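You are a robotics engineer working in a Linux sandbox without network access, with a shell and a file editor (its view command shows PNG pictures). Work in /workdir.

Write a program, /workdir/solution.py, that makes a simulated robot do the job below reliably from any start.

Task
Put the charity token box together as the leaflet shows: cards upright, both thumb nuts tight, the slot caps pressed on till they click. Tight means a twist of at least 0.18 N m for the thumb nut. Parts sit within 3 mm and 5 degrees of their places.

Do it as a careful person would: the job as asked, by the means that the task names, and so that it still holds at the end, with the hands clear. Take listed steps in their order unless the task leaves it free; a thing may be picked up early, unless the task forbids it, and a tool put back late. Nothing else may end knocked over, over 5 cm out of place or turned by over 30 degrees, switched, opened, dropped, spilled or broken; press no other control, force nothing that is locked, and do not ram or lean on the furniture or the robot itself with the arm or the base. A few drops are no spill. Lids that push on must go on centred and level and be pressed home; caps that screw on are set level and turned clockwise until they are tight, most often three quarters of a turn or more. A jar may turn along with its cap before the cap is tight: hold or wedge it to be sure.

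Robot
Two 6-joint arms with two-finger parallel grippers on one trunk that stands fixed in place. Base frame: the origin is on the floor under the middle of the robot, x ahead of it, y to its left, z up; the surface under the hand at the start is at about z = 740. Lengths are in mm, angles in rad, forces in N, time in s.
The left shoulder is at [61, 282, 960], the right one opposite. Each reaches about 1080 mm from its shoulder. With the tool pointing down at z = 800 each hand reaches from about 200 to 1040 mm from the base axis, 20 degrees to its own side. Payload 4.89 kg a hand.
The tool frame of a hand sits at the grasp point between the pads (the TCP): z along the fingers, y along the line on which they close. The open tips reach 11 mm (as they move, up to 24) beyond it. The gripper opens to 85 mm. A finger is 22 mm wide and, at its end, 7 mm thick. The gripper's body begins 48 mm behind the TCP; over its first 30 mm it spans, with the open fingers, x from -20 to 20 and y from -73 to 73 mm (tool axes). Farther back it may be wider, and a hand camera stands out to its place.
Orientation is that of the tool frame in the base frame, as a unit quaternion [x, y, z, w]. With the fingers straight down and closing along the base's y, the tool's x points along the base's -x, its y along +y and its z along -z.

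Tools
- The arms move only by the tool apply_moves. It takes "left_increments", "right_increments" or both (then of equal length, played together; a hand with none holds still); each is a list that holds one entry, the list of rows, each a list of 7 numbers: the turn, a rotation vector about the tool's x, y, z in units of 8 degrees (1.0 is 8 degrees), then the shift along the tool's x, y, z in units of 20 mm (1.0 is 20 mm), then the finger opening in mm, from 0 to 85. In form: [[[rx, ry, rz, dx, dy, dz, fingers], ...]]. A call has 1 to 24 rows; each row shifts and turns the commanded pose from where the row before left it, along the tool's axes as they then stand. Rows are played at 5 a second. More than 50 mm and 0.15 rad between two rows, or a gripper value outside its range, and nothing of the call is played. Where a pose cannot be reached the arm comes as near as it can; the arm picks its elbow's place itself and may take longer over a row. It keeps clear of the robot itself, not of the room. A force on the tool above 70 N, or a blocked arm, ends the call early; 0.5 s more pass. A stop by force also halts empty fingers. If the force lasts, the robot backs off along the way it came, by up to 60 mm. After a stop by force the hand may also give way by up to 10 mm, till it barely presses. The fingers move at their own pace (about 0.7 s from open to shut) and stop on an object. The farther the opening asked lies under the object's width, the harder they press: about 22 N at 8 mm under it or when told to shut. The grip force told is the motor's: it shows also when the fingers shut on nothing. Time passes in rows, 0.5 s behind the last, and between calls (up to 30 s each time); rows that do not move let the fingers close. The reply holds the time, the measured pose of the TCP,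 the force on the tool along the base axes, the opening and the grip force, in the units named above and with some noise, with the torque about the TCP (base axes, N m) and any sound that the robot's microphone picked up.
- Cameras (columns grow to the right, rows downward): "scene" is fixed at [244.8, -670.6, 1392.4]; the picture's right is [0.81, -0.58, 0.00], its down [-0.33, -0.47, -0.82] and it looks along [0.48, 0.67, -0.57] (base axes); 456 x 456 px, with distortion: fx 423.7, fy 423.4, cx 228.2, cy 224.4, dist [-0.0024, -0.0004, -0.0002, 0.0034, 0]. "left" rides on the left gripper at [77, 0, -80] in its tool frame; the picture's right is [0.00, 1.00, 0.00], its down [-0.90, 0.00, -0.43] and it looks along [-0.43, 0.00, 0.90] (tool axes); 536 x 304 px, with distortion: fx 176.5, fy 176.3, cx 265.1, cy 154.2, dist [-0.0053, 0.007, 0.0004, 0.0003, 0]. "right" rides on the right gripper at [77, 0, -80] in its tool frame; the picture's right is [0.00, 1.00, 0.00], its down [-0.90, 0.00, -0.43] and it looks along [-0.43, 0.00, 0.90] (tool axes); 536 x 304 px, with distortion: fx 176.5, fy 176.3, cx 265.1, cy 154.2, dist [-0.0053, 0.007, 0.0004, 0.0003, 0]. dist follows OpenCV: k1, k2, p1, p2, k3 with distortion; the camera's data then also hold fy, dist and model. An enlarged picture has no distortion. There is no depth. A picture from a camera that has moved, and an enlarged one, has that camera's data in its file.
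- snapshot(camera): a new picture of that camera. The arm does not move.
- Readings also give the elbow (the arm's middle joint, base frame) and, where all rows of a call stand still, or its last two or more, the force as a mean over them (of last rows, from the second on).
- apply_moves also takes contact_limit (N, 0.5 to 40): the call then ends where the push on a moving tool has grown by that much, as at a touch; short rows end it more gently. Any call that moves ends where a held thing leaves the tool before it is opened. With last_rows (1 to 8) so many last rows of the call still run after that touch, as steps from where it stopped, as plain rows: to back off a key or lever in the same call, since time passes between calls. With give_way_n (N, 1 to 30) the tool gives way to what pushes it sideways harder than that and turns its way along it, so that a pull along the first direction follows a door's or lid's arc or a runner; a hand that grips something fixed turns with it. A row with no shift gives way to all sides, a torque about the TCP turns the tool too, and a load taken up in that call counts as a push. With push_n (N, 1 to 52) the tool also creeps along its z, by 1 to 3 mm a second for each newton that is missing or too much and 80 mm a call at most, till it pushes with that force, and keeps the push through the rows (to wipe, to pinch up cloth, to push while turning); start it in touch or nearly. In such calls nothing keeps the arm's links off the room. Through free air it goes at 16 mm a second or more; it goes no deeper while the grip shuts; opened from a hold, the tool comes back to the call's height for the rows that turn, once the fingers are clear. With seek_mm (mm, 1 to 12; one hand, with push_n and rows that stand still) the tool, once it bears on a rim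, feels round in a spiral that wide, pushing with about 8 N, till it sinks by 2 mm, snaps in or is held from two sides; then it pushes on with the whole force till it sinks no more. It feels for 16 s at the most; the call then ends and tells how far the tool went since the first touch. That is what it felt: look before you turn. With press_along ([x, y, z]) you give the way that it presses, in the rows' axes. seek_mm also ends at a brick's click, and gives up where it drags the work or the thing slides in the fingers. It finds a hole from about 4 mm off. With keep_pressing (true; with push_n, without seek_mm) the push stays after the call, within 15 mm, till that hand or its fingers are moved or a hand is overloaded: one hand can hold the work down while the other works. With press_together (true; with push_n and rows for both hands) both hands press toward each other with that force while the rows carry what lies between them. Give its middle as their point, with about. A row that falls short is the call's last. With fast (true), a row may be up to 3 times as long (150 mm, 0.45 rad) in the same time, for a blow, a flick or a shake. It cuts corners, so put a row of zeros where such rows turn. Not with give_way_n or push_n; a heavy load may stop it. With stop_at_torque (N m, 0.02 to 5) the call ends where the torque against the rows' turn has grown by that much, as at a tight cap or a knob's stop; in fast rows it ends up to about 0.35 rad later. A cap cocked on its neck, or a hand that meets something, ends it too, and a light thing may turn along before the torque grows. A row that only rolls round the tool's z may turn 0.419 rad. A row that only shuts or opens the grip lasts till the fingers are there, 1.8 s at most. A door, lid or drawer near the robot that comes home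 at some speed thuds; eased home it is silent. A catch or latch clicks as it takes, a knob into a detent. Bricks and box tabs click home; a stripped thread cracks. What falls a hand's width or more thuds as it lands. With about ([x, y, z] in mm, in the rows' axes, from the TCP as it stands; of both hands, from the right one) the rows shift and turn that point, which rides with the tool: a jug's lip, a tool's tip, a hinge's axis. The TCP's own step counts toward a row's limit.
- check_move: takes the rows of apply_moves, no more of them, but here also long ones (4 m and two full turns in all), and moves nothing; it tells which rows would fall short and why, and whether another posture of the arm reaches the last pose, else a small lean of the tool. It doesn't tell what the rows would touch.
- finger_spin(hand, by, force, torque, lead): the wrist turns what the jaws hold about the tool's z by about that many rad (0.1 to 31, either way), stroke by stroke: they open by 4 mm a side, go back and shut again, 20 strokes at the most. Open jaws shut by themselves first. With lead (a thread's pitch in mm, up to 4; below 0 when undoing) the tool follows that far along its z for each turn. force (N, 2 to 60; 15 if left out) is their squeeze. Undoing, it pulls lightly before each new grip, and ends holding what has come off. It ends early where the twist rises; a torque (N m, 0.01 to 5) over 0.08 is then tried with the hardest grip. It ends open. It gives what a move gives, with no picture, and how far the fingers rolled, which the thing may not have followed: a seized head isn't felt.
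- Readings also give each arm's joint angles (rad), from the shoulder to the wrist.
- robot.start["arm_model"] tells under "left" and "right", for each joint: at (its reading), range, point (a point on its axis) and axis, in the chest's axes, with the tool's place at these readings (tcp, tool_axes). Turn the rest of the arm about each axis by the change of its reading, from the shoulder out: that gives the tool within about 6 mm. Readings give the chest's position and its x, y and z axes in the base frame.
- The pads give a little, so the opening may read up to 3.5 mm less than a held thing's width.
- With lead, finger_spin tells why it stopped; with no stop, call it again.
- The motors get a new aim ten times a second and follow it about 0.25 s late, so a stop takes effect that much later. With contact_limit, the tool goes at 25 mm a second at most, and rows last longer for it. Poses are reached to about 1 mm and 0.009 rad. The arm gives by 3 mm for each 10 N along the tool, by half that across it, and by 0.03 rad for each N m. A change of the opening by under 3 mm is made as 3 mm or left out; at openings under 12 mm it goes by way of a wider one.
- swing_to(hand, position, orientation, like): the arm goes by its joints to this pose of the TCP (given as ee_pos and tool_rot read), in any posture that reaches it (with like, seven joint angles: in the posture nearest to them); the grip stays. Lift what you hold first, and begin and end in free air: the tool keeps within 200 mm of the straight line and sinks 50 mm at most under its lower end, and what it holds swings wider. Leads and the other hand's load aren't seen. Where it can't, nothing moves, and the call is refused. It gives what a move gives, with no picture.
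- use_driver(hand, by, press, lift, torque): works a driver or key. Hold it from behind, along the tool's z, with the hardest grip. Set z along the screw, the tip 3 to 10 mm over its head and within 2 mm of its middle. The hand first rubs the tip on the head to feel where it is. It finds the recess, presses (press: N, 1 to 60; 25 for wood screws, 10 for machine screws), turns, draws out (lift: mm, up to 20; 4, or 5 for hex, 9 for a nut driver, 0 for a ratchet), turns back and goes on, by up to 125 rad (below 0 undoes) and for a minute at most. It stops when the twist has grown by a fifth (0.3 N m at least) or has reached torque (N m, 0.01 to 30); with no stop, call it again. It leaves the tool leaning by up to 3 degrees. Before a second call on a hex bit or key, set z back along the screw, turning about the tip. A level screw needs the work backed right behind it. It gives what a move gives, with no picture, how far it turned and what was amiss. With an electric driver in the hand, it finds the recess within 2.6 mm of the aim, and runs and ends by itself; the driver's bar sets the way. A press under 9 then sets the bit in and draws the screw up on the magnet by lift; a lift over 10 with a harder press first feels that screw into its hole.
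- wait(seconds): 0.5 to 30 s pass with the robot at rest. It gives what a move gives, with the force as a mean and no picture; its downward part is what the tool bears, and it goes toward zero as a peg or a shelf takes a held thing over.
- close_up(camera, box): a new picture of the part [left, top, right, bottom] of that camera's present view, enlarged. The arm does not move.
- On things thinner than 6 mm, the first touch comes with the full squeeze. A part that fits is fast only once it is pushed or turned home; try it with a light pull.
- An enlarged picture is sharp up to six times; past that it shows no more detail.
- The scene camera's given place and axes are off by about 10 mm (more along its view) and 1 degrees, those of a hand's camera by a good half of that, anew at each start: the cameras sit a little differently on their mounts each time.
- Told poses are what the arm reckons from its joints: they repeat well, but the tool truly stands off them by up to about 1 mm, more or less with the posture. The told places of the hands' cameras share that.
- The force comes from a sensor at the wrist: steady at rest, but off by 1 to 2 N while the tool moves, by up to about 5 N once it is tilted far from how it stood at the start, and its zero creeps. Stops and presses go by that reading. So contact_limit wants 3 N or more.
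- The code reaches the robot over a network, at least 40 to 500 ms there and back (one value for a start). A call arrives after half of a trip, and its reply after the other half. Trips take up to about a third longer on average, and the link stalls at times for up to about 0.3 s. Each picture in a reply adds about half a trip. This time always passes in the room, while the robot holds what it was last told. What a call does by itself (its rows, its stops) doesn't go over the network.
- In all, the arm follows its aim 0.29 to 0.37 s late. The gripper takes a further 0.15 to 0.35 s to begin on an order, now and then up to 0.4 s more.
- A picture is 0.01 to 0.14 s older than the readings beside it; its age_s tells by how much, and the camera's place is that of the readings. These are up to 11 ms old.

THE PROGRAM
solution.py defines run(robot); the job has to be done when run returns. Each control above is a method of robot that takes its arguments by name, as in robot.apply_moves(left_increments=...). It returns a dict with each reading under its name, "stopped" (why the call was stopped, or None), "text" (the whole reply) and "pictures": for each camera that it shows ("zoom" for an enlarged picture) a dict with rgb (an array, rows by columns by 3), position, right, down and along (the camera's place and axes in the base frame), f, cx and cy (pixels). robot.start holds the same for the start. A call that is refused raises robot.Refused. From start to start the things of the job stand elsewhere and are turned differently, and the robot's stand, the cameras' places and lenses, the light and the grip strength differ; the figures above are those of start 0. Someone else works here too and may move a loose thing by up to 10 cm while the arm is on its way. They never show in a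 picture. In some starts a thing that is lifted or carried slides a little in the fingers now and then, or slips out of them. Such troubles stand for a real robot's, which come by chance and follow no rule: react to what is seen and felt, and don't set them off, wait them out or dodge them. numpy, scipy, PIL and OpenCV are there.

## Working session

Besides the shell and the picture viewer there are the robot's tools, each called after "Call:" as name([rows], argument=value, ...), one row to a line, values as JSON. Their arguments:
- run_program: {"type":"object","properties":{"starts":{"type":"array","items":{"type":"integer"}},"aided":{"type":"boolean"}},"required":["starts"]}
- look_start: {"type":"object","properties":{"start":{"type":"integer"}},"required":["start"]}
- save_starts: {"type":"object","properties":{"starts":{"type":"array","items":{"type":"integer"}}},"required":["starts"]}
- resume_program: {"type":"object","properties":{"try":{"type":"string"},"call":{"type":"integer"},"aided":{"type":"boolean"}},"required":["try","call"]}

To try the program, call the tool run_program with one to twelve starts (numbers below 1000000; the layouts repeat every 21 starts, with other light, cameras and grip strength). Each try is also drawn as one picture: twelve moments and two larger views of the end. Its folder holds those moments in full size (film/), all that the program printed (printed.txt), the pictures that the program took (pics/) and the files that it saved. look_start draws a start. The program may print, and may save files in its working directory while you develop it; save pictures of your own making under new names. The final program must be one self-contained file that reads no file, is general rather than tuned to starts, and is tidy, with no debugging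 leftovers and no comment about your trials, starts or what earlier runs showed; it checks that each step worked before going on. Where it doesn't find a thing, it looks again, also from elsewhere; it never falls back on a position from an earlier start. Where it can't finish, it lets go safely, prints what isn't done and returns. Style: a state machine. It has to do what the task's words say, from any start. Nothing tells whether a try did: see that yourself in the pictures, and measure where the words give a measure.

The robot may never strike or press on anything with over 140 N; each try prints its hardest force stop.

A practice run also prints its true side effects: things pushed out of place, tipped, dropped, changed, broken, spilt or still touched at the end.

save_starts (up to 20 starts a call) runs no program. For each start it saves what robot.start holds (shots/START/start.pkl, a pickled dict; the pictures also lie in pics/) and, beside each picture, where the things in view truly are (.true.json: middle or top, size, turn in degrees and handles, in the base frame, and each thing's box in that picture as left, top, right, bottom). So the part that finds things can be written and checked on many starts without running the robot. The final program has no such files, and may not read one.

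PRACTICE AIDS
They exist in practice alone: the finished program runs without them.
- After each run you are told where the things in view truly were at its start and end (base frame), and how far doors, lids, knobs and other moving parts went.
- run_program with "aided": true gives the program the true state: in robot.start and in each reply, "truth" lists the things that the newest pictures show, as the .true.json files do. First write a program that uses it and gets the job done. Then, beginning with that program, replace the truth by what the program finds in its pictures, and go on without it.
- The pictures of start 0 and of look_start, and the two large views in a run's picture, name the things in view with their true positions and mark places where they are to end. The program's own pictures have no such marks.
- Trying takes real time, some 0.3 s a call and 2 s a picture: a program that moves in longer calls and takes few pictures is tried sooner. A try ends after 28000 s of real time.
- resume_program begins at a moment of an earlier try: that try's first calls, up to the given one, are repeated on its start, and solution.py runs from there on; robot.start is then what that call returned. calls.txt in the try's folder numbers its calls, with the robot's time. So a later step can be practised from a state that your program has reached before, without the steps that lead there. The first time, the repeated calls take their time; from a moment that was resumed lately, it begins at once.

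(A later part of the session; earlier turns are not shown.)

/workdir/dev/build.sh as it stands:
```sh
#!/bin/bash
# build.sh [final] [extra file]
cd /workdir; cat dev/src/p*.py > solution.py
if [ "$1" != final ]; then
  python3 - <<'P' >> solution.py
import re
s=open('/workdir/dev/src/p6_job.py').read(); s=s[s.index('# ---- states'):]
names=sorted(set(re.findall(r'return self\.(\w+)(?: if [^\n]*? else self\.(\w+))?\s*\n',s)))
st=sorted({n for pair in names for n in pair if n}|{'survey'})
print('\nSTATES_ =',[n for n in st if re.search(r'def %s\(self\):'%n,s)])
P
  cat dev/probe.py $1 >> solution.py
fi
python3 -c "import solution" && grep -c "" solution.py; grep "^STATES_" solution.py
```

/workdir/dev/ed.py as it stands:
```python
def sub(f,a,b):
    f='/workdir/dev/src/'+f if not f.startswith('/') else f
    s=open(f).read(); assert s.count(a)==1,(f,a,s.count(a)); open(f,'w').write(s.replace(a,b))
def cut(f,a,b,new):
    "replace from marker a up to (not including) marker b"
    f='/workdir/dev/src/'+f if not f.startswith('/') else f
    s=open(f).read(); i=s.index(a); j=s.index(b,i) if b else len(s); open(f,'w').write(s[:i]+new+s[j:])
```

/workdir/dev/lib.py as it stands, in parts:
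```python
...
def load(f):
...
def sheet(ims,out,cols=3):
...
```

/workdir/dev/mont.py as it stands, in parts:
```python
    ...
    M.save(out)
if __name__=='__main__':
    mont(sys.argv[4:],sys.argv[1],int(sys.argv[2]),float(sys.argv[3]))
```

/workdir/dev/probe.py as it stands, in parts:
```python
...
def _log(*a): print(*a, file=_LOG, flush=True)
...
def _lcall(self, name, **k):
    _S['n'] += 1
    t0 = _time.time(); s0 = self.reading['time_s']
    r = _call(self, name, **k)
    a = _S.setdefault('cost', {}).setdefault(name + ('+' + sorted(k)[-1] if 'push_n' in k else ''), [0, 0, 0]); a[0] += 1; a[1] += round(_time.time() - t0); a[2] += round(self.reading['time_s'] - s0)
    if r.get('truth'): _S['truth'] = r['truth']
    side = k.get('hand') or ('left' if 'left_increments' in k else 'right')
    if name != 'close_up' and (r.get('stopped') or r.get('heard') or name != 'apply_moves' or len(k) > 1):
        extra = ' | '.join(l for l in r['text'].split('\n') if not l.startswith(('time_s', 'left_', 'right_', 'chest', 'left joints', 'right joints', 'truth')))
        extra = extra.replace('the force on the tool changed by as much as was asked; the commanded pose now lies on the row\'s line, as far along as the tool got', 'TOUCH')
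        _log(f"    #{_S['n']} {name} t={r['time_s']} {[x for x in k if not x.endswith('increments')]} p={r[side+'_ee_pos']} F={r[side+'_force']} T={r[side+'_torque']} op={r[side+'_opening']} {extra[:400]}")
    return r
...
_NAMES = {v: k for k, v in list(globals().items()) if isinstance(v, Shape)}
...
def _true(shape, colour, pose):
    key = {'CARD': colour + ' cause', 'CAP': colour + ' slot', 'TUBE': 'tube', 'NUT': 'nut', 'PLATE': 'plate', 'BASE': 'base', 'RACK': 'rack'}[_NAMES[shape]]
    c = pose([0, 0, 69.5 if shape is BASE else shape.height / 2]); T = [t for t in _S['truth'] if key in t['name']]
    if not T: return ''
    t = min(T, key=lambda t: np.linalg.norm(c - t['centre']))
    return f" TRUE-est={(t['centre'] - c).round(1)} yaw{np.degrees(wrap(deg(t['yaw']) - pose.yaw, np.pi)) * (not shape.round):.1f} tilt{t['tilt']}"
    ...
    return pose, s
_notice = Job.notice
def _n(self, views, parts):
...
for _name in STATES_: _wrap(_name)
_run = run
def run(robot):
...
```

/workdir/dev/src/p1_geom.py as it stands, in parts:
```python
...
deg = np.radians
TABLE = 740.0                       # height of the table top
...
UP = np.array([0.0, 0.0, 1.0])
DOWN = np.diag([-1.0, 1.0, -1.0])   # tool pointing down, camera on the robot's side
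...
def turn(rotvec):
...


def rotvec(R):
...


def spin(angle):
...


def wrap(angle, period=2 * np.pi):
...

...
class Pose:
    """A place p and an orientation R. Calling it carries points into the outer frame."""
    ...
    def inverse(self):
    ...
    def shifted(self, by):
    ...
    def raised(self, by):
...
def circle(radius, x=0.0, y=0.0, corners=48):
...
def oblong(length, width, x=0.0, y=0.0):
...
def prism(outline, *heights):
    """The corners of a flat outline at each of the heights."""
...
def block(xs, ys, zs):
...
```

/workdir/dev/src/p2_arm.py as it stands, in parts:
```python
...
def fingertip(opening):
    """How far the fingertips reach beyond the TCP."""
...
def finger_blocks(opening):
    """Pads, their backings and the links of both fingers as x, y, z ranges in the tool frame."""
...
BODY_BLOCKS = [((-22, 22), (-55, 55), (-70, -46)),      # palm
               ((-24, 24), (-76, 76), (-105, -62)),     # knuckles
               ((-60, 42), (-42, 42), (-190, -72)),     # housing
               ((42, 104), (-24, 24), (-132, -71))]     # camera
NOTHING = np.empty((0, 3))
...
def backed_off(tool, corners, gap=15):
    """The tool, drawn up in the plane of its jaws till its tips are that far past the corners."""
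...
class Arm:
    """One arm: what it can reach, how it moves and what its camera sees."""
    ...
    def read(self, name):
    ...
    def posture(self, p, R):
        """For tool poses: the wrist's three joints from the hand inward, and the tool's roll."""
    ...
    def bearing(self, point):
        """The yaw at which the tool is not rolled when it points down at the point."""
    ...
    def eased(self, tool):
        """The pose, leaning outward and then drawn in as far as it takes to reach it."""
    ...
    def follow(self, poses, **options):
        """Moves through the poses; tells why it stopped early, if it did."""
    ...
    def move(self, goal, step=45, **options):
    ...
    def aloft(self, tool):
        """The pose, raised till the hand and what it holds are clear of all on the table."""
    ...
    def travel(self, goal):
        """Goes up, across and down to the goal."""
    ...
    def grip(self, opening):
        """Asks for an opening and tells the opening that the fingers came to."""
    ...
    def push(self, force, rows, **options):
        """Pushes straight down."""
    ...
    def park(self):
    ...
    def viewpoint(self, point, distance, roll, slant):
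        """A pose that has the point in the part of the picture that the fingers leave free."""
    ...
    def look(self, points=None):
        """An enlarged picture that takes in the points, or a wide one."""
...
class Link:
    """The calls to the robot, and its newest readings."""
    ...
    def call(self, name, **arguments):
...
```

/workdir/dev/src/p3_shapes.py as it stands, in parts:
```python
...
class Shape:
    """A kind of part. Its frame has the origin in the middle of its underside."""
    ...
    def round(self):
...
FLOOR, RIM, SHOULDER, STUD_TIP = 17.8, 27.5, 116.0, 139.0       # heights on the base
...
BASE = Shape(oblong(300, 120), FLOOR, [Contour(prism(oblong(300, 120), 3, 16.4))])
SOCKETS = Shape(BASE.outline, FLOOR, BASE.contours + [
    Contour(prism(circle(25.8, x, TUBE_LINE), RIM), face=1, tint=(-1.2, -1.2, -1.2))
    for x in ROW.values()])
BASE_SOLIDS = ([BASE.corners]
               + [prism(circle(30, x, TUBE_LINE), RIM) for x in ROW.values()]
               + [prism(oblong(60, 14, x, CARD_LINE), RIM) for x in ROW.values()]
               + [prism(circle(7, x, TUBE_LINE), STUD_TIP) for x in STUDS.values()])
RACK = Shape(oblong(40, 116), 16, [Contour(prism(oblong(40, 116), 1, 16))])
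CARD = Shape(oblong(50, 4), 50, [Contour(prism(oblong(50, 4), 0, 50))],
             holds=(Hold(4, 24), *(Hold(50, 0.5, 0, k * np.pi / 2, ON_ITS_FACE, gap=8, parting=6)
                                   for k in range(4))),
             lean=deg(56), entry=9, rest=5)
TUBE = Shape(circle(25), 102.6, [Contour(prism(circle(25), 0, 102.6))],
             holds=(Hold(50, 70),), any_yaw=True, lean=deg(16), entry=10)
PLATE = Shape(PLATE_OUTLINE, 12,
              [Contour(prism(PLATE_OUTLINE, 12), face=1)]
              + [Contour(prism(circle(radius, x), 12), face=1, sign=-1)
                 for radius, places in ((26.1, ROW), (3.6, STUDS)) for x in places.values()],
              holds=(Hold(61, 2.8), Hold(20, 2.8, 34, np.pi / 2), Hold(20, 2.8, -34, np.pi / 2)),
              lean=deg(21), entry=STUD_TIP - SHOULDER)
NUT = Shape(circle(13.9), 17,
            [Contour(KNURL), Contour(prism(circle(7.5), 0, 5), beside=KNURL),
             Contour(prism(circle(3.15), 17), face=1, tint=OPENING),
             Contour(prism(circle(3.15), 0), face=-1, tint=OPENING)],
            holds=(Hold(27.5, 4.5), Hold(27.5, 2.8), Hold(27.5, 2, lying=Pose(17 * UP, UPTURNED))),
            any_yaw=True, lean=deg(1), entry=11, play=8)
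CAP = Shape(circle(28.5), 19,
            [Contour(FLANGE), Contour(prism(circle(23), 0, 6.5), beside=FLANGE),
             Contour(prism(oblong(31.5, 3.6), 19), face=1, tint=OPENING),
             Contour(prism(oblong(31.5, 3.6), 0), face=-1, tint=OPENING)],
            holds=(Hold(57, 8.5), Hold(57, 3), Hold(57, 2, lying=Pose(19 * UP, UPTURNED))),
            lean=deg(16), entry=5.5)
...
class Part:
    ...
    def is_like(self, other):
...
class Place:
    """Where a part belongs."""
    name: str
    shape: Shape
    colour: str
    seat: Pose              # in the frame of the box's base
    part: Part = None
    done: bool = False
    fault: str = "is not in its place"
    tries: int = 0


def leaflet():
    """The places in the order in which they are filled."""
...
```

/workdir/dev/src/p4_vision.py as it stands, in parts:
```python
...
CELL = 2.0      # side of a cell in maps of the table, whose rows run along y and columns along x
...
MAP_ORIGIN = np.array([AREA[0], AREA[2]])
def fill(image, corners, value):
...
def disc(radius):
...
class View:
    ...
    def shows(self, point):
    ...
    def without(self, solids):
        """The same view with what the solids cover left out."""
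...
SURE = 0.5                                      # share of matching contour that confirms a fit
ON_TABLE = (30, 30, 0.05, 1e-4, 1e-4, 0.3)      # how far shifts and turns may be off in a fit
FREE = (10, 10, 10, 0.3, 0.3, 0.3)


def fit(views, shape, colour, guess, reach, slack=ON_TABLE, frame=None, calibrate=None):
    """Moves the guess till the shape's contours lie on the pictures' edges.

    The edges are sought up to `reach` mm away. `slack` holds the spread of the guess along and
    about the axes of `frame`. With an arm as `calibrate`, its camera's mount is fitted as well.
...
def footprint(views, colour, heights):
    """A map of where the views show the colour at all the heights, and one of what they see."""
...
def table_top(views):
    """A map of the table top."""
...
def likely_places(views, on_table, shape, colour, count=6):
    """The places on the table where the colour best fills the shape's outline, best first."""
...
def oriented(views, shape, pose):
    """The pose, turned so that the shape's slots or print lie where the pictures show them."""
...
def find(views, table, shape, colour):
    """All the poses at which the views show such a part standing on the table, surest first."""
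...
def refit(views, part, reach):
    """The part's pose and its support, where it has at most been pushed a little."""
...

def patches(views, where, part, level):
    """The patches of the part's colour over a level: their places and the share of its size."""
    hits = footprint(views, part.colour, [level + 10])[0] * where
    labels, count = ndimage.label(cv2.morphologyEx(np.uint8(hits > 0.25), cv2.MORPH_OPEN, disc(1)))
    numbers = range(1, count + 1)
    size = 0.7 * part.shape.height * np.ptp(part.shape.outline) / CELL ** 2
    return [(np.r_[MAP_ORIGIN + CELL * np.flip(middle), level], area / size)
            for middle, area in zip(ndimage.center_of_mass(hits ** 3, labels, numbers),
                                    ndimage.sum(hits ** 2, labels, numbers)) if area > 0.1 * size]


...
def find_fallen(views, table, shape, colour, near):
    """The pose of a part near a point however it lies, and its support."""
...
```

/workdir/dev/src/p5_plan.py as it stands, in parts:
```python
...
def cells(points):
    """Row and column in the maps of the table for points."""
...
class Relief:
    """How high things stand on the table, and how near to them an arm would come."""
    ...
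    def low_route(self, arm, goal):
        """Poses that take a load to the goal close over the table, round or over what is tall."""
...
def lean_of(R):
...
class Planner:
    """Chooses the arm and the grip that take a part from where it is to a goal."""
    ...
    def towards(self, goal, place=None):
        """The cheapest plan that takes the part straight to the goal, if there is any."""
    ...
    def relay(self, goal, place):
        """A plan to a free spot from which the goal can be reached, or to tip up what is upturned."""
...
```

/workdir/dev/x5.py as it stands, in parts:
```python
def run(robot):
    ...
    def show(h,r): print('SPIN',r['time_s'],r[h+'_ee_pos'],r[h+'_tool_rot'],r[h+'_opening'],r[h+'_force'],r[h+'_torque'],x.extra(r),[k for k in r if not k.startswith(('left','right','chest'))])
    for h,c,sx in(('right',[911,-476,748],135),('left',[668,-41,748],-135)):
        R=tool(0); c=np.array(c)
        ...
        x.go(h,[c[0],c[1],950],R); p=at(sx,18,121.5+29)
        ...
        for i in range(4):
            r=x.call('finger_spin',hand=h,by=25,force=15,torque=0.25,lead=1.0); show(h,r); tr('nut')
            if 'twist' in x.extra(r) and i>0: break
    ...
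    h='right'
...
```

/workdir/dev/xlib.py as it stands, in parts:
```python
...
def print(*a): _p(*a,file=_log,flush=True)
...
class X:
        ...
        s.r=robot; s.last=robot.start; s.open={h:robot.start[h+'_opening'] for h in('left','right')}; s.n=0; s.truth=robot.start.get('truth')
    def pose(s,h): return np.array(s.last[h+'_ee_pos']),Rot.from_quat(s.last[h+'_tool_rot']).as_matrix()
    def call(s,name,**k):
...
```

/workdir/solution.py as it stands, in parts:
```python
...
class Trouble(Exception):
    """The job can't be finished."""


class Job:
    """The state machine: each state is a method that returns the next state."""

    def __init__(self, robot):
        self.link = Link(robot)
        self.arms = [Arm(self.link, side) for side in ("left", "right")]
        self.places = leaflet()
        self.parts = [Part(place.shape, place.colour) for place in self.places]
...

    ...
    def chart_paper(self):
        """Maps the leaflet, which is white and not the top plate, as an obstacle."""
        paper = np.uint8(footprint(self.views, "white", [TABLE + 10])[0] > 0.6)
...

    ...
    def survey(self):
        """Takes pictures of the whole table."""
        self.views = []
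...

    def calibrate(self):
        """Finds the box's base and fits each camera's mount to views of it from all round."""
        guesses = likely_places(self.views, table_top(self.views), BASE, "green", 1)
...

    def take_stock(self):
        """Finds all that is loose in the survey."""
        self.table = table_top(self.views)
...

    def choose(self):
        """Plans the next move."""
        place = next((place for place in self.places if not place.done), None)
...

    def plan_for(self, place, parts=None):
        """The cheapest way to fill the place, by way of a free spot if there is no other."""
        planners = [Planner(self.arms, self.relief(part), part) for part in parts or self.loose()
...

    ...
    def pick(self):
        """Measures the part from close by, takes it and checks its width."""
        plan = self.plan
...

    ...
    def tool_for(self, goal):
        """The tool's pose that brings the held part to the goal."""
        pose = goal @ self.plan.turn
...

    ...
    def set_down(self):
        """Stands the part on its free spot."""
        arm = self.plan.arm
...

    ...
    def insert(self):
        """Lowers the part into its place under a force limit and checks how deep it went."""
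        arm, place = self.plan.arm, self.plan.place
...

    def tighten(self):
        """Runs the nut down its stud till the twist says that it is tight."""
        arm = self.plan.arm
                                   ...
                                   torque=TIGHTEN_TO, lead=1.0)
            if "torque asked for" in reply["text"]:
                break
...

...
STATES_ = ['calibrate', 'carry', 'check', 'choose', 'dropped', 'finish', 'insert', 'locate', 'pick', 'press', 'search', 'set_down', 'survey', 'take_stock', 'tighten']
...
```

```bash
cd /workdir/dev && cat > src/p6_job.py <<'P'

# ----------------------------------------------------------------------------------- the job

IN_HAND = (3.0, 0.7, 3.0, 0.01, 0.08, 0.02)     # how far a held part may be off, in tool axes
NEARBY = (3.0, 3.0, 3.0, 0.05, 0.05, 0.05)
TIGHTEN_TO = 0.3                                # N m; the job asks for 0.18 at least
MOST_TRIES = 30                                 # plans and insertions for any one place
SURVEY_YAWS = (0, 60, -60)                      # of the tool, in surveys that follow each other


class Trouble(Exception):
    """The job can't be finished."""


class Job:
    """The state machine: each state is a method that returns the next state.

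    survey > calibrate > take_stock > choose, and for each place from there
    choose > locate > pick > carry > align > insert > (tighten) > check > (press) > choose.
    A part that is not where it should be leads by scan > search back to choose.
    """

    def __init__(self, robot):
        self.link = Link(robot)
        self.arms = [Arm(self.link, side) for side in ("left", "right")]
        self.places = leaflet()
        self.parts = [Part(place.shape, place.colour) for place in self.places]
        self.base, self.rack = Part(BASE, "green"), Part(RACK, "black")
        self.arm = self.arms[0]         # the arm at work
        self.place = self.places[0]     # the place being filled
        self.plan = None
        self.held = None                # the plan's part in the tool frame, while it is held
        self.views = []                 # the newest wide pictures
        self.table = None               # map of the table top
        self.ground = None              # map of the heights of what is not a known part
        self.lost = None                # the part that is sought
        self.lost_at = None             # the point where it was last
        self.surveys = 0                # made for what is sought
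        self.failed = []                # tool poses at which a grip failed
        self.box_just_found = False

    def run(self):
        state = self.survey
        while state:
            try:
                state = state()
            except (Trouble, self.link.robot.Refused) as trouble:
                print("Can't go on:", trouble)
                state = None if state == self.finish else self.finish
        faults = [f"the {place.name} {place.fault}" for place in self.places if place.fault]
        print(f"Not done: {'; '.join(faults)}." if faults else "The token box is put together.")

    # ---- what is known

    def loose(self):
        placed = [place.part for place in self.places]
        return [part for part in self.parts if part not in placed]

    def known(self):
        """The things that stand free on the table and are not lost."""
        return [thing for thing in [self.rack] + self.loose() if thing.pose]

    def seat(self, place):
        return self.base.pose @ place.seat

    def built(self, base, places=None):
        """The solids of the filled places, with the box's base at that pose."""
        return [(base @ place.seat)(place.shape.corners)
                for place in places or self.places if place.part]

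    def relief(self, without, finished=False):
        solids = [thing.corners for thing in self.known() if thing is not without]
        solids += [self.base.pose(solid) for solid in BASE_SOLIDS]
        solids += [self.seat(place)(place.shape.corners) for place in self.places
                   if place.part or (finished and place.shape is not CAP)]
        return Relief(self.table, self.ground, solids)

    def is_new(self, part, pose):
        """Whether a find is none of the other things of that shape."""
        others = [thing.middle for thing in self.parts
                  if thing.pose and thing is not part and thing.shape is part.shape]
        return all(np.linalg.norm(pose(part.shape.middle) - other) > 15 for other in others)

    def notice(self, views, things):
        """Brings the things' poses up to date from the views and returns those that were seen."""
        seen, missed = [], []
        for thing in things:
            if thing.pose and not any(view.shows(thing.middle) for view in views):
                continue
            pose, support = refit(views, thing, 4) if thing.pose else (None, 0)
            (seen if support >= SURE else missed).append(thing)
            if support >= 0.7:
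                thing.pose = pose
        views = [view.without(self.built(self.base.pose)) for view in views]
        for thing in missed:
            for pose in find(views, self.table, thing.shape, thing.colour):
                if self.is_new(thing, pose):
                    thing.pose = pose
                    seen.append(thing)
                    break
        return seen

    def chart_paper(self):
        """Maps the leaflet, which is white and not the top plate, as an obstacle."""
        paper = np.uint8(footprint(self.views, "white", [TABLE + 10])[0] > 0.6)
        for part in self.parts:
            if part.pose and part.shape is PLATE:
                fill(paper, (part.pose(prism(oblong(340, 100), 0))[:, :2] - MAP_ORIGIN) / CELL, 0)
        paper = cv2.morphologyEx(cv2.morphologyEx(paper, cv2.MORPH_CLOSE, disc(25)),
                                 cv2.MORPH_OPEN, disc(10))
        self.ground = TABLE + 130 * np.float32(paper)

    def count_try(self):
        self.place.tries += 1
        if self.place.tries > MOST_TRIES:
            raise Trouble(f"all tries at the {self.place.name} have failed")

    def lose(self, part, point):
        """Notes that the part has to be sought round that point, and returns the state for it."""
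        part.pose, self.lost, self.lost_at = None, part, np.r_[point[:2], TABLE]
        return self.scan

    # ---- planning

    def planner(self, part, finished=False):
        return Planner(self.arms, self.relief(part, finished), part, self.failed)

    def plan_for(self, place):
        """The cheapest way to fill the place, by way of a free spot if there is no other."""
        planners = [self.planner(part) for part in self.known() if part.is_like(place)]
        plans = [planner.towards(self.seat(place), place) for planner in planners]
        if not any(plans):
            plans = [planner.relay(self.seat(place), place) for planner in planners]
        return min(filter(None, plans), key=lambda plan: plan.cost, default=None)

    def plan_ahead(self):
        """A plan to fetch a nut or cap that the tubes and the plate would be in the way of."""
        for part in self.known() if self.place.shape is TUBE else []:
            if part.shape in (NUT, CAP) and not self.planner(part, finished=True).picks:
                place = next(place for place in self.places if part.is_like(place))
                if plan := self.planner(part).relay(self.seat(place), place):
                    return plan
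        return None

    # ---- looking

    @property
    def other_arm(self):
        return next(arm for arm in self.arms if arm is not self.arm)

    def use(self, arm):
        """Makes it the arm at work and sends the other out of the way."""
        self.arm = arm
        self.other_arm.park()

    def use_nearest(self, point):
        self.use(min(self.arms, key=lambda arm: np.linalg.norm(point - arm.shoulder)
                     - 100 * (arm is self.arm)))

    def view_from(self, point, distance, roll, slant=0, takes_in=None):
        """A picture of the point; the tool's roll and slant are in degrees."""
        arm = self.arm
        arm.asked = arm.asked if self.held else 85.0
        arm.travel(arm.aloft(arm.viewpoint(point, distance, deg(roll), deg(slant))))
        return arm.look(takes_in)

    def views_round(self, point, shape):
        """Enlarged pictures from three sides of a part near the point."""
        reach = np.linalg.norm(shape.corners - shape.middle, axis=1).max() + 25
        takes_in = point + reach * np.r_[np.eye(3), -np.eye(3)]
        return [self.view_from(point, 300, roll, 15, takes_in) for roll in (-115, 0, 115)]

    def close_view(self, pose, margin=12.0):
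        """A picture of the plan's part at that pose, from where the arm is."""
        corners = self.plan.part.shape.corners
        return self.arm.look(pose(corners + margin * np.sign(corners - corners.mean(0))))

    def fit_box(self, views, guess, reach, slack):
        """The pose of the box's base and its support; what stands on it or is held is left out."""
        def bare(view):
            tool = view.tool if view.arm is self.arm else self.arm.pose
            return view.without(self.built(guess) + [tool(self.arm.load)] * bool(self.held))

        return fit([bare(view) for view in views], SOCKETS, "green", guess, reach, level(slack))

    def watch_box(self):
        """Has the resting arm look at the box: its picture, if the box has not moved, else None."""
        base, tool = self.base.pose, self.arm.pose
        view = self.other_arm.look(base(AROUND_BOX)).without(
            tool(block(*ranges)) for ranges in finger_blocks(self.arm.read("opening")) + BODY_BLOCKS)
        seen, support = self.fit_box([view], base, 8, 8)
        trusted, self.box_just_found = self.box_just_found, False
        if support >= SURE and np.abs(seen(BASE.corners) - base(BASE.corners)).max() < 3:
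            view.told = base @ seen.inverse() @ view.told
        elif not trusted:
            return None
        return view

    def remeasure_box(self):
        """Looks for the box from three sides of where it stood; tells whether it was found."""
        old, turned = self.base.pose, 25 * (self.place.tries % 3 - 1)
        views = [self.view_from(old.p, 400, roll + turned) for roll in (-90, 0, 90)]
        guesses = [old] + [Pose(pose.p, spin(old.yaw + wrap(pose.yaw - old.yaw, np.pi)))
                           for pose in likely_places(views, self.table, BASE, "green", 2)]
        pose, support = max((self.fit_box(views, self.fit_box(views, guess, 16, 30)[0], 4, 30)
                             for guess in guesses), key=lambda found: found[1])
        if support >= 0.4:
            self.base.pose = Pose([*pose.p[:2], TABLE], spin(pose.yaw))
        return support >= 0.4

    def measure_seat(self, view):
        """The place's seat as a close picture of the base, or of the top plate, shows it."""
        top = next(place for place in self.places if place.shape is PLATE)
        if top.done:
            above = self.built(self.base.pose, self.places[self.places.index(top) + 1:])
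            pose, support = fit([view.without(above + [view.tool(self.arm.load)])], PLATE, "white",
                                self.seat(top), 2, level(0.7))
            pose = pose @ top.seat.inverse()
        else:
            pose, support = self.fit_box([view], self.base.pose, 2, 0.7)
        return (pose if support >= SURE else self.base.pose) @ self.place.seat

    def measure_held(self, views):
        """Updates how the part sits in the fingers, in which it may have slid down."""
        part, tool = self.plan.part, self.arm.pose
        fits = [(slid, *fit(views, part.shape, part.colour, (tool @ self.held).raised(-slid), 4,
                            IN_HAND, tool @ Pose([0, 0, 10]))) for slid in (0, 6, 12)]
        _, pose, support = max(fits, key=lambda found: found[2] - 0.01 * found[0])
        if support >= 0.35:
            self.hold(pose)

    def is_seated(self, views, seat):
        """Whether the views show the place's part within 3 mm and 5 degrees of the seat."""
        shape = self.place.shape
        pose, support = fit(views, shape, self.place.colour, seat, 4, NEARBY, seat @ Pose(shape.middle))
        off = seat.inverse() @ pose
        angle = off.tilt if shape.any_yaw else np.linalg.norm(rotvec(off.R))
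        return (support >= (0.3 if shape is TUBE else SURE) and angle < deg(5)
                and np.linalg.norm(off(shape.middle) - shape.middle) < 3)

    # ---- holding

    def hold(self, pose):
        """Notes the pose of the part in the fingers, or with None that they are empty."""
        self.held = pose and self.arm.pose.inverse() @ pose
        self.arm.load = self.held(self.plan.part.shape.points) if pose else NOTHING

    def holding(self):
        return abs(self.arm.read("opening") - self.plan.hold.width) <= 3

    def tool_for(self, goal):
        """The tool's pose that brings the held part to the goal."""
        return goal @ self.plan.turn @ self.held.inverse()

    def bring(self, tool):
        self.arm.follow(self.relief(self.plan.part).low_route(self.arm, tool))

    def lower(self, tool, start, limit):
        """Goes from that height down to the pose, and a little past it; tells if it touched."""
        for gap in (5, 0):
            self.arm.move(tool.raised(start + gap), step=4)
        return bool(self.arm.move(tool.raised(-5), step=2, contact_limit=limit))

    def withdraw(self):
        """Opens the fingers a little and draws them off the part."""
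        arm, hold = self.arm, self.plan.hold
        if self.held:
            self.plan.part.pose = arm.pose @ self.held
            self.hold(None)
        arm.grip(hold.width + hold.parting)
        arm.move(backed_off(arm.pose, self.plan.part.corners), step=15)

    def slipped(self):
        """Notes that the part has left the fingers, and returns the state that seeks it."""
        point = (self.arm.pose @ self.held)(self.plan.part.shape.middle)
        self.hold(None)
        self.arm.move(self.arm.aloft(self.arm.pose))
        return self.lose(self.plan.part, point)

    # ---- states

    def survey(self):
        """Takes pictures of the whole table."""
        if self.surveys == len(SURVEY_YAWS):
            raise Trouble("a part of the box is nowhere to be seen")
        yaw, self.views = deg(SURVEY_YAWS[self.surveys]), []
        self.surveys += 1
        for arm in self.arms:
            self.use(arm)
            arm.asked = 85.0
            for x, y, lean in ((730, 430, 0), (900, 430, 10), (900, 140, 10), (730, 140, 0)):
                R = turn([0, -deg(lean), 0]) @ spin(yaw * arm.sign) @ DOWN
                arm.travel(Pose([x, 40 + y * arm.sign, 1050], R))
                self.views.append(arm.look())
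        return self.search if self.base.pose else self.calibrate

    def calibrate(self):
        """Finds the box's base and fits each camera's mount to views of it from all round."""
        self.table = table_top(self.views)
        guesses = likely_places(self.views, self.table, BASE, "green", 1)
        if not guesses:
            return self.survey
        pose = guesses[0]
        for arm in reversed(self.arms):
            self.use(arm)
            views = [view for view in self.views if view.arm is arm]
            for distance, roll, slant in ((300, -135, 0), (380, -80, 0), (280, -30, 0),
                                          (310, 30, 25), (380, 80, 0), (300, 135, 0)):
                views.append(self.view_from(pose.p, distance, roll, slant, pose(AROUND_BOX)))
            arm.park()
            views.append(arm.look(pose(AROUND_BOX)))
            for reach in (20, 8):
                pose, support = fit(views, BASE, "green", Pose([*pose.p[:2], TABLE], pose.R), reach,
                                    (30, 30, 0.3, 1e-4, 1e-4, 0.3), calibrate=arm)
            if support < 0.65:
                arm.mount = Pose()
                return self.survey
        self.base.pose = oriented(views, BASE, Pose([*pose.p[:2], TABLE], pose.R))
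        return self.take_stock

    def take_stock(self):
        """Finds all that is loose in the survey."""
        self.notice(self.views, [self.rack] + self.parts)
        self.chart_paper()
        self.surveys = 0
        return self.choose

    def choose(self):
        """Plans the next move."""
        self.place = next((place for place in self.places if not place.done), None)
        if not self.place:
            return self.finish
        self.count_try()
        wanted = [part for part in self.loose() if part.is_like(self.place)]
        for part in wanted + [part for part in self.loose() if part.shape is TUBE]:
            if not part.pose:
                return self.lose(part, self.base.pose.p)
        self.plan = self.plan_ahead() or self.plan_for(self.place)
        return self.locate if self.plan else self.lose(wanted[0], wanted[0].middle)

    def locate(self):
        """Looks at the part, its neighbours and the box, and plans anew if any has moved."""
        part = self.plan.part
        before = {thing: thing.middle for thing in self.known()}
        tool = part.pose @ self.plan.grip
        self.use(self.plan.arm)
        view = self.view_from(part.pose.p, 340, np.degrees(self.arm.posture(tool.p, tool.R)[1]))
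        if part not in self.notice([view], list(before)):
            self.failed.append(tool)
            return self.lose(part, part.middle)
        if not self.watch_box():
            return self.find_box
        moved = any(np.linalg.norm(thing.middle - middle) > 5 for thing, middle in before.items())
        return self.choose if moved else self.pick

    def find_box(self):
        """Finds the box after it has moved."""
        self.count_try()
        self.box_just_found = self.remeasure_box()
        if not self.box_just_found:
            return self.find_box
        return self.carry if self.held else self.choose

    def scan(self):
        """Takes pictures from three sides of where the lost part was last."""
        self.use_nearest(self.lost_at)
        self.views = [self.view_from(self.lost_at, 400, roll) for roll in (-90, 0, 90)]
        self.surveys = 0
        return self.search

    def search(self):
        """Looks closely at patches of the lost part's colour till one is the part."""
        part = self.lost
        self.notice(self.views, self.known())
        others = [thing.corners for thing in self.parts + [self.rack]
                  if thing.pose and thing.colour == part.colour]
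        views = [view.without(others) for view in self.views]
        found = patches(views, self.table & (self.ground <= TABLE), part, TABLE)
        if part.shape in (NUT, CAP, PLATE):
            found += patches(views, self.relief(part).heights > self.ground + 100, part,
                             TABLE + SHOULDER)
        found.sort(key=lambda patch: np.linalg.norm(patch[0] - self.lost_at) / 600 - min(patch[1], 1))
        for point, _ in found[:3]:
            self.use_nearest(point)
            views = [view.without(others) for view in self.views_round(point + 20 * UP, part.shape)]
            pose, support = find_fallen(views, self.table, part.shape, part.colour, point)
            if support >= SURE and self.is_new(part, pose):
                part.pose = pose
                return self.choose
        return self.survey

    def pick(self):
        """Measures the part from close by, takes it and checks its width."""
        arm, plan = self.arm, self.plan
        part, tool = plan.part, plan.part.pose @ plan.grip
        arm.asked = plan.hold.width + plan.hold.gap
        arm.travel(backed_off(tool, part.corners))
        pose, support = refit([self.close_view(part.pose)], part, 5)
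        if support >= SURE:
            part.pose, tool = pose, pose @ plan.grip
            arm.move(backed_off(tool, part.corners, 5))
            arm.move(tool, step=5, contact_limit=6)
            if np.linalg.norm(arm.pose.p - tool.p) < 3:
                arm.grip(max(plan.hold.width - 12, 0))
        if not self.holding():
            self.failed.append(tool)
            self.withdraw()
            return self.lose(part, part.middle)
        self.hold(pose)
        on_stud = part.shape is NUT and np.linalg.norm(pose.p - self.seat(self.place).p) < NUT.play
        return self.tighten if on_stud else self.carry

    def carry(self):
        """Takes the part to just over its goal."""
        plan = self.plan
        if plan.place:
            plan.goal = self.seat(plan.place)
        self.bring(self.tool_for(plan.goal).raised(plan.part.shape.entry * bool(plan.place) + 18))
        if not self.holding():
            return self.slipped()
        return self.align if plan.place else self.set_down

    def set_down(self):
        """Stands the part on its free spot."""
        part = self.plan.part
        self.measure_held([self.close_view(self.arm.pose @ self.held, 20)])
        self.lower(self.tool_for(self.plan.goal).raised(-5), 13, 4)
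        if not self.holding():
            return self.slipped()
        self.withdraw()
        if self.plan.goal.tilt:
            return self.lose(part, part.middle)
        part.pose = Pose([*part.pose.p[:2], TABLE], spin(part.pose.yaw))
        return self.choose

    def align(self):
        """Measures the held part and its seat."""
        self.count_try()
        side = self.watch_box()
        if not side:
            return self.find_box
        view = self.close_view(self.arm.pose @ self.held, 20)
        self.plan.goal = self.measure_seat(view)
        side.told = self.plan.goal @ self.seat(self.place).inverse() @ side.told
        self.measure_held([view, side] if self.place.shape is CARD else [view])
        return self.insert

    def insert(self):
        """Lowers the part into its place under a force limit and checks how deep it went."""
        arm, place, shape = self.arm, self.place, self.place.shape
        aside = spin(2.4 * place.misses) @ [0.4 * np.sqrt(max(place.misses - 1, 0) % 12), 0, 0]
        tool = self.tool_for(self.plan.goal).shifted(aside)
        touched = self.lower(tool, shape.entry + 3, 3.5 if shape is CARD else 5)
        if self.holding() and arm.pose.p[2] - tool.p[2] > shape.play and shape is not CARD:
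            arm.push(8, rows=3, seek_mm=3)      # a card would turn in the fingers under this push
        if not self.holding():
            return self.slipped()
        if not touched or arm.pose.p[2] - tool.p[2] > shape.play:
            place.misses += 1
            arm.move(tool.raised(shape.entry + 14), step=15)
            return self.align if self.holding() else self.slipped()
        if shape is NUT:
            return self.tighten
        self.withdraw()
        return self.check

    def tighten(self):
        """Runs the nut down its stud till the twist says that it is tight."""
        arm, seat = self.arm, self.plan.goal
        lowest = seat.p[2] + fingertip(self.plan.hold.width) + 7    # keeps the tips off the plate
        for _ in range(6):
            arm.move(arm.pose.raised(max(0, lowest - arm.pose.p[2])))
            reply = self.link.call("finger_spin", hand=arm.side, by=25, force=15,
                                   torque=TIGHTEN_TO, lead=1.0)
            arm.asked = arm.read("opening")
            if tight := "torque asked for" in reply["text"]:
                break
        self.hold(seat)
        self.withdraw()
        return self.check if tight else self.lose(self.plan.part, seat.p)

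    def check(self):
        """Looks whether the part sits in its place; if not sure, also from all round."""
        place, part = self.place, self.plan.part
        self.arm.grip(85)
        if not self.is_seated([self.close_view(self.plan.goal)], self.plan.goal):
            self.remeasure_box()
            seat = self.seat(place)
            if not self.is_seated(self.views_round(seat(part.shape.middle), part.shape), seat):
                return self.lose(part, seat.p)
        place.part, place.done, place.fault = part, True, None
        return self.press if place.shape is CAP else self.choose

    def press(self):
        """Pushes the cap home with the shut fingers, till it has clicked."""
        arm, top = self.arm, self.plan.goal(CAP.height * UP)
        R = arm.eased(Pose(top + 45 * UP, spin(arm.bearing(top)) @ DOWN)).R
        tool = Pose(top - fingertip(0) * R[:, 2], R)
        self.place.fault = "has not clicked"
        arm.grip(0)
        arm.travel(tool.raised(20))
        for force in (48, 52, 52):
            self.lower(tool, 10, 4)
            arm.push(force, rows=5)
            arm.move(tool.raised(20))
            if "snap" in self.link.heard:
                self.place.fault = None
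                break
        return self.choose

    def finish(self):
        """Puts down what is still held and takes both hands away."""
        if self.held and self.holding():
            tool = self.plan.part.pose @ self.held.inverse()
            self.bring(tool.raised(25))
            self.lower(tool.raised(-5), 25, 4)
            self.withdraw()
        self.arm.park()
        self.other_arm.park()


def run(robot):
    Job(robot).run()
P
python3 - <<'P'
from ed import *
sub('p3_shapes.py','''    tries: int = 0
''','''    tries: int = 0
    misses: int = 0         # insertions that did not go deep enough
''')
sub('p3_shapes.py','''RACK = Shape(''','''AROUND_BOX = prism(oblong(350, 170), 10)
RACK = Shape(''')
sub('p4_vision.py','''ON_TABLE = (30, 30, 0.05, 1e-4, 1e-4, 0.3)      # how far shifts and turns may be off in a fit
FREE = (10, 10, 10, 0.3, 0.3, 0.3)
''','''ON_TABLE = (30, 30, 0.05, 1e-4, 1e-4, 0.3)      # how far shifts and turns may be off in a fit
FREE = (10, 10, 10, 0.3, 0.3, 0.3)


def level(shift):
    """The slack for a level part of the box whose ends may be off by that much."""
    return shift, shift, 0.05, 1e-4, 1e-4, shift / 150
''')
sub('p4_vision.py','''def patches(views, where, part, level):
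    """The patches of the part's colour over a level: their places and the share of its size."""
    hits = footprint(views, part.colour, [level + 10])[0] * where''','''def patches(views, where, part, height):
    """The patches of the part's colour at a height: their places and the share of its size."""
    hits = footprint(views, part.colour, [height + 10])[0] * where''')
sub('p4_vision.py','np.flip(middle), level]','np.flip(middle), height]')
sub('p6_job.py','''        self.hold(pose)
        on_stud''','''        self.hold(pose)
        self.link.heard = ""
        on_stud''')
P
grep -h "heard" ../runs/017_start7/log.txt | cut -c1-330; grep -h -o "heard: .*" ../runs/01[5678]*/log.txt | cut -c1-50 | sed 's/[0-9.]\+/N/g' | sort | uniq -c
```

```text
    #271 apply_moves t=770.7 ['push_n', 'press_along'] p=[861.0, 5.6, 905.7] F=[-1.7, -1.1, 43.9] T=[-0.1, 0.34, 0.0] op=0.0 heard: snap
    #294 apply_moves t=806.6 ['push_n', 'press_along'] p=[853.4, -60.5, 905.3] F=[-5.7, -2.7, 44.5] T=[-0.06, 0.3, -0.01] op=0.0 heard: snap
    #317 apply_moves t=841.7 ['push_n', 'press_along'] p=[844.9, -128.1, 905.2] F=[-8.0, -3.0, 45.7] T=[-0.06, 0.35, 0.0] op=0.0 heard: snap
     16 heard: snap
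     47 heard: thud
      1 heard: thud | stopped in row N (left hand): the h
      1 heard: thud | stopped in row N (left hand): the he
      8 heard: thud, thud
      2 heard: thud, thud, thud
```

```bash
cd /workdir/dev && python3 - <<'P'
from ed import *
sub('p6_job.py','arm.grip(hold.width + hold.parting)','arm.grip(max(arm.asked, hold.width + hold.parting))')
cut('/workdir/dev/build.sh','names=sorted','P\n  cat','''print('\\nSTATES_ =',re.findall(r'def (\\w+)\\(self\\):',s))
''')
f='/workdir/dev/probe.py'
cut(f,'_notice = Job.notice','_run = run','''def _quiet(f):
    def g(*a, **k):
        _S['quiet'] += 1
        try: return f(*a, **k)
        finally: _S['quiet'] -= 1
    return g
def _nm(p): return f"{_NAMES[p.shape]} {p.colour}"
_notice = _quiet(Job.notice)
def _n(self, views, parts):
    before = {p: p.pose for p in parts}
    seen = _notice(self, views, parts)
    for p in parts:
        if p in seen and before[p] and np.linalg.norm(p.pose.p - before[p].p) > 3: _log(f"    MOVED {_nm(p)} {before[p].p} -> {p.pose.p} tilt {np.degrees(p.pose.tilt):.0f}{_true(p.shape, p.colour, p.pose)}")
        if p not in seen and (not p.pose or any(v.shows(p.middle) for v in views)): _log(f"    {'UNSEEN' if len(views) > 1 or p is self.plan.part else 'unseen'} {_nm(p)} {p.pose and p.pose.p}{p.pose and _true(p.shape, p.colour, p.pose)}")
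    return seen
Job.notice = _n
_ff = _quiet(find_fallen)
def find_fallen(views, table, shape, colour, near):
    t0 = _time.process_time(); pose, s = _ff(views, table, shape, colour, near)
    _log(f"    FALLEN {_NAMES[shape]} {colour} #{views[-1].n} near {near} sup={s:.2f} mid={pose(shape.middle)} tilt {np.degrees(pose.tilt):.0f} cpu {_time.process_time() - t0:.1f}{_true(shape, colour, pose)}")
    _S['fits'].append(dict(views=[v.idx for v in views], shape=_NAMES[shape], colour=colour, near=near, guess=(pose.p, pose.R), pose=(pose.p, pose.R), support=s, state='fallen'))
    return pose, s
_pa = patches
def patches(*a):
    r = _pa(*a); _log('    patches', [(p.round().tolist(), round(float(s), 2)) for p, s in r][:12]); return r
_lr = Relief.low_route
def _route(self, arm, goal):
    t0 = _time.process_time(); r = _lr(self, arm, goal); h = [t(arm.load)[:, 2].min() - TABLE for t in r]
    _log(f"    route {len(r)} rows, heights {np.int32(h[::3]).tolist()} cpu {_time.process_time() - t0:.1f}"); return r
Relief.low_route = _route
_follow = Arm.follow
def _fo(self, poses, **k):
    r = _follow(self, poses, **k); e = np.linalg.norm(self.pose.p - poses[-1].p)
    if not r and e > 3: _log(f"    SHORT {self.side} by {e:.0f} of {poses[-1].p}")
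    return r
Arm.follow = _fo
def _wrap(name):
    f = getattr(Job, name)
    def g(self):
        _S['job'] = self; _S['state'] = name; t0 = _time.process_time()
        if name != 'choose': _log(f"  [{name}] #{_S['n']} t={self.link.reading['time_s']}")
        if name == 'search' and _S['truth']:
            key = {'CARD': 'cause', 'CAP': 'slot', 'TUBE': 'tube', 'NUT': 'nut', 'PLATE': 'plate'}[_NAMES[self.lost.shape]]
            _log('    TRUTH', _nm(self.lost), [(t['name'][:4], t['centre'], t['yaw'], t['tilt']) for t in _S['truth'] if key in t['name']])
        r = f(self)
        if name == 'choose' and r.__name__ == 'locate':
            p = self.plan; t = p.part.pose @ p.grip
            _log(f"== {p.place.name if p.place else 'RELAY ' + _nm(p.part) + ' to ' + str(p.goal.p[:2]) + ' tilt %.0f' % np.degrees(p.goal.tilt)} from {p.part.pose.p} {p.arm.side} lean {np.degrees(lean_of(t.R)):.0f}/{np.degrees(lean_of((p.goal @ p.turn @ p.grip).R)):.0f} w {p.hold.width} cost {p.cost:.0f} cpu {_time.process_time() - t0:.1f}")
        if name == 'choose' and r.__name__ == 'scan': _log(f"== NOPLAN {self.place.name} cpu {_time.process_time() - t0:.1f}")
        return r
    g.__name__ = name; setattr(Job, name, g)
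for _name in STATES_: _wrap(_name)
''')
sub(f,"'BASE': 'base',","'BASE': 'base', 'SOCKETS': 'base',")
sub(f,"69.5 if shape is BASE","69.5 if shape in (BASE, SOCKETS)")
P
cd /workdir; dev/build.sh; cat > dev/t2.py <<'P'
"offline: detection on the stored surveys, then the plans for the whole job"
import sys; sys.path.insert(0,'/workdir/dev')
from lib import *
class FR:
    def __init__(s,start): s.start=start
def job(f):
    D,arms,V=load(f)
    M=D.get('mounts') or pickle.load(open(f.replace('data','mount'),'rb'))
    for s,(p,R) in M.items(): arms[s].mount=Pose(p,R)
    J=Job(FR(D['start'])); J.views=[v for v in V if v.tag=='survey'] or V[:8]
    J.table=table_top(J.views); p=find(J.views,J.table,BASE,'green')[0]
    J.base.pose=Pose(p.p,spin(wrap(p.yaw+np.pi/2,np.pi)-np.pi/2)); J.take_stock(); return J
def put(J,arm,tool,op):
    J.link.reading=dict(J.link.reading,**{arm.side+'_ee_pos':tool.p,arm.side+'_tool_rot':Rotation.from_matrix(tool.R).as_quat(),arm.side+'_opening':op})
if __name__=='__main__':
  ims=[]
  for f in sorted(glob.glob(sys.argv[1])):
    t0=time.time(); J=job(f)
    print(f"{f[5:16]} {time.time()-t0:.1f}s base {np.degrees(J.base.pose.yaw):.0f} missing {[p.colour for p in J.parts+[J.rack] if not p.pose]}"); out=''
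    im=cv2.cvtColor(np.uint8(np.where(J.table,230,120)-(J.relief(None).heights-TABLE)**.5*12),cv2.COLOR_GRAY2RGB)
    while True:
        t0=time.time(); st=J.choose()
        if st.__name__!='locate': out+=' => '+st.__name__; break
        p=J.plan; t=p.part.pose@p.grip; lean=np.degrees(lean_of(t.R)); J.arm=p.arm
        put(J,p.arm,t,p.hold.width); J.hold(p.part.pose)
        r=J.relief(p.part).low_route(p.arm,J.tool_for(p.goal).raised(p.part.shape.entry*bool(p.place)+18)); h=[q(p.arm.load)[:,2].min()-TABLE for q in r]; J.hold(None)
        for q,z in zip(r,h): cv2.circle(im,tuple(int(c) for c in cells(q.p)[::-1]),2,(0,160,0) if z<60 else (230,140,0) if z<100 else (255,0,0),-1)
        out+=f" {p.place.name.split()[-1][:2] if p.place else 'RELAY'}{'' if p.place else ':'+p.part.colour+str(p.goal.p[:2].astype(int))}{p.arm.side[0].upper()}{lean:.0f}({p.cost:.0f},h{max(h):.0f}{',%.0fs'%(time.time()-t0) if time.time()-t0>3 else ''})"
        if p.place: p.place.part=p.part; p.place.done=True
        p.part.pose=p.goal@p.turn
    print('  ',out); ims.append(im.transpose(1,0,2)[::-1,::-1])
  sheet(ims[:6],'view/t2.png',2)
P
python3 dev/t2.py 'runs/017*/data.pkl'
```

```text
1662
STATES_ = ['survey', 'calibrate', 'take_stock', 'choose', 'locate', 'find_box', 'scan', 'search', 'pick', 'carry', 'set_down', 'align', 'insert', 'tighten', 'check', 'press', 'finish']
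017_start0/ 10.3s base -90 missing []
    caR0(15,h80) caR5(14,h80) caR0(9,h53) caL0(7,h93) caL0(8,h93) caL0(8,h53) plL0(60,h164) nuL0(19,h164) nuR0(19,h164) caL0(12,h153) caR5(19,h167) caR0(8,h170) => finish
017_start1/ 9.0s base -97 missing []
    caR0(10,h100) caR0(8,h54) caR5(18,h70) caL0(8,h62) caL10(20,h53) RELAY:clear[680   0]L25(33,h37) caL0(8,h93) RELAY:white[680 -20]L0(50,h164) plR15(51,h164) nuL0(19,h164) nuR0(19,h164) caR15(31,h153) caR5(14,h167) caR0(8,h170) => finish
017_start10 8.6s base -88 missing []
    caL0(12,h80) caR0(9,h52) caL20(33,h63) caL0(7,h93) caL0(7,h52) caL0(10,h52) plL15(47,h166) nuL0(19,h164) RELAY:black[660   0]R25(33,h41) nuL0(19,h164) caL5(20,h153) caL0(7,h166) caR5(23,h170) => finish
017_start4/ 9.2s base -89 missing []
    caR0(9,h52) caR0(8,h70) caR0(9,h52) caR0(8,h93) caL0(7,h94) caL0(8,h52) plL5(38,h164) nuL0(19,h164) nuR0(19,h164) caR0(9,h153) caR0(8,h166) caR0(8,h170) => finish
017_start9/ 9.1s base -94 missing []
    caR5(14,h53) caR0(9,h53) caR20(33,h73) caL15(25,h93) caL10(20,h93) RELAY:clear[740  40]L30(38,h94) caL5(13,h93) RELAY:white[740 140]L5(57,h60) plR10(42,h164) nuL0(22,h164) nuR0(20,h164) caR15(30,h153) caR5(16,h166) caR15(56,h167) => finish
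```

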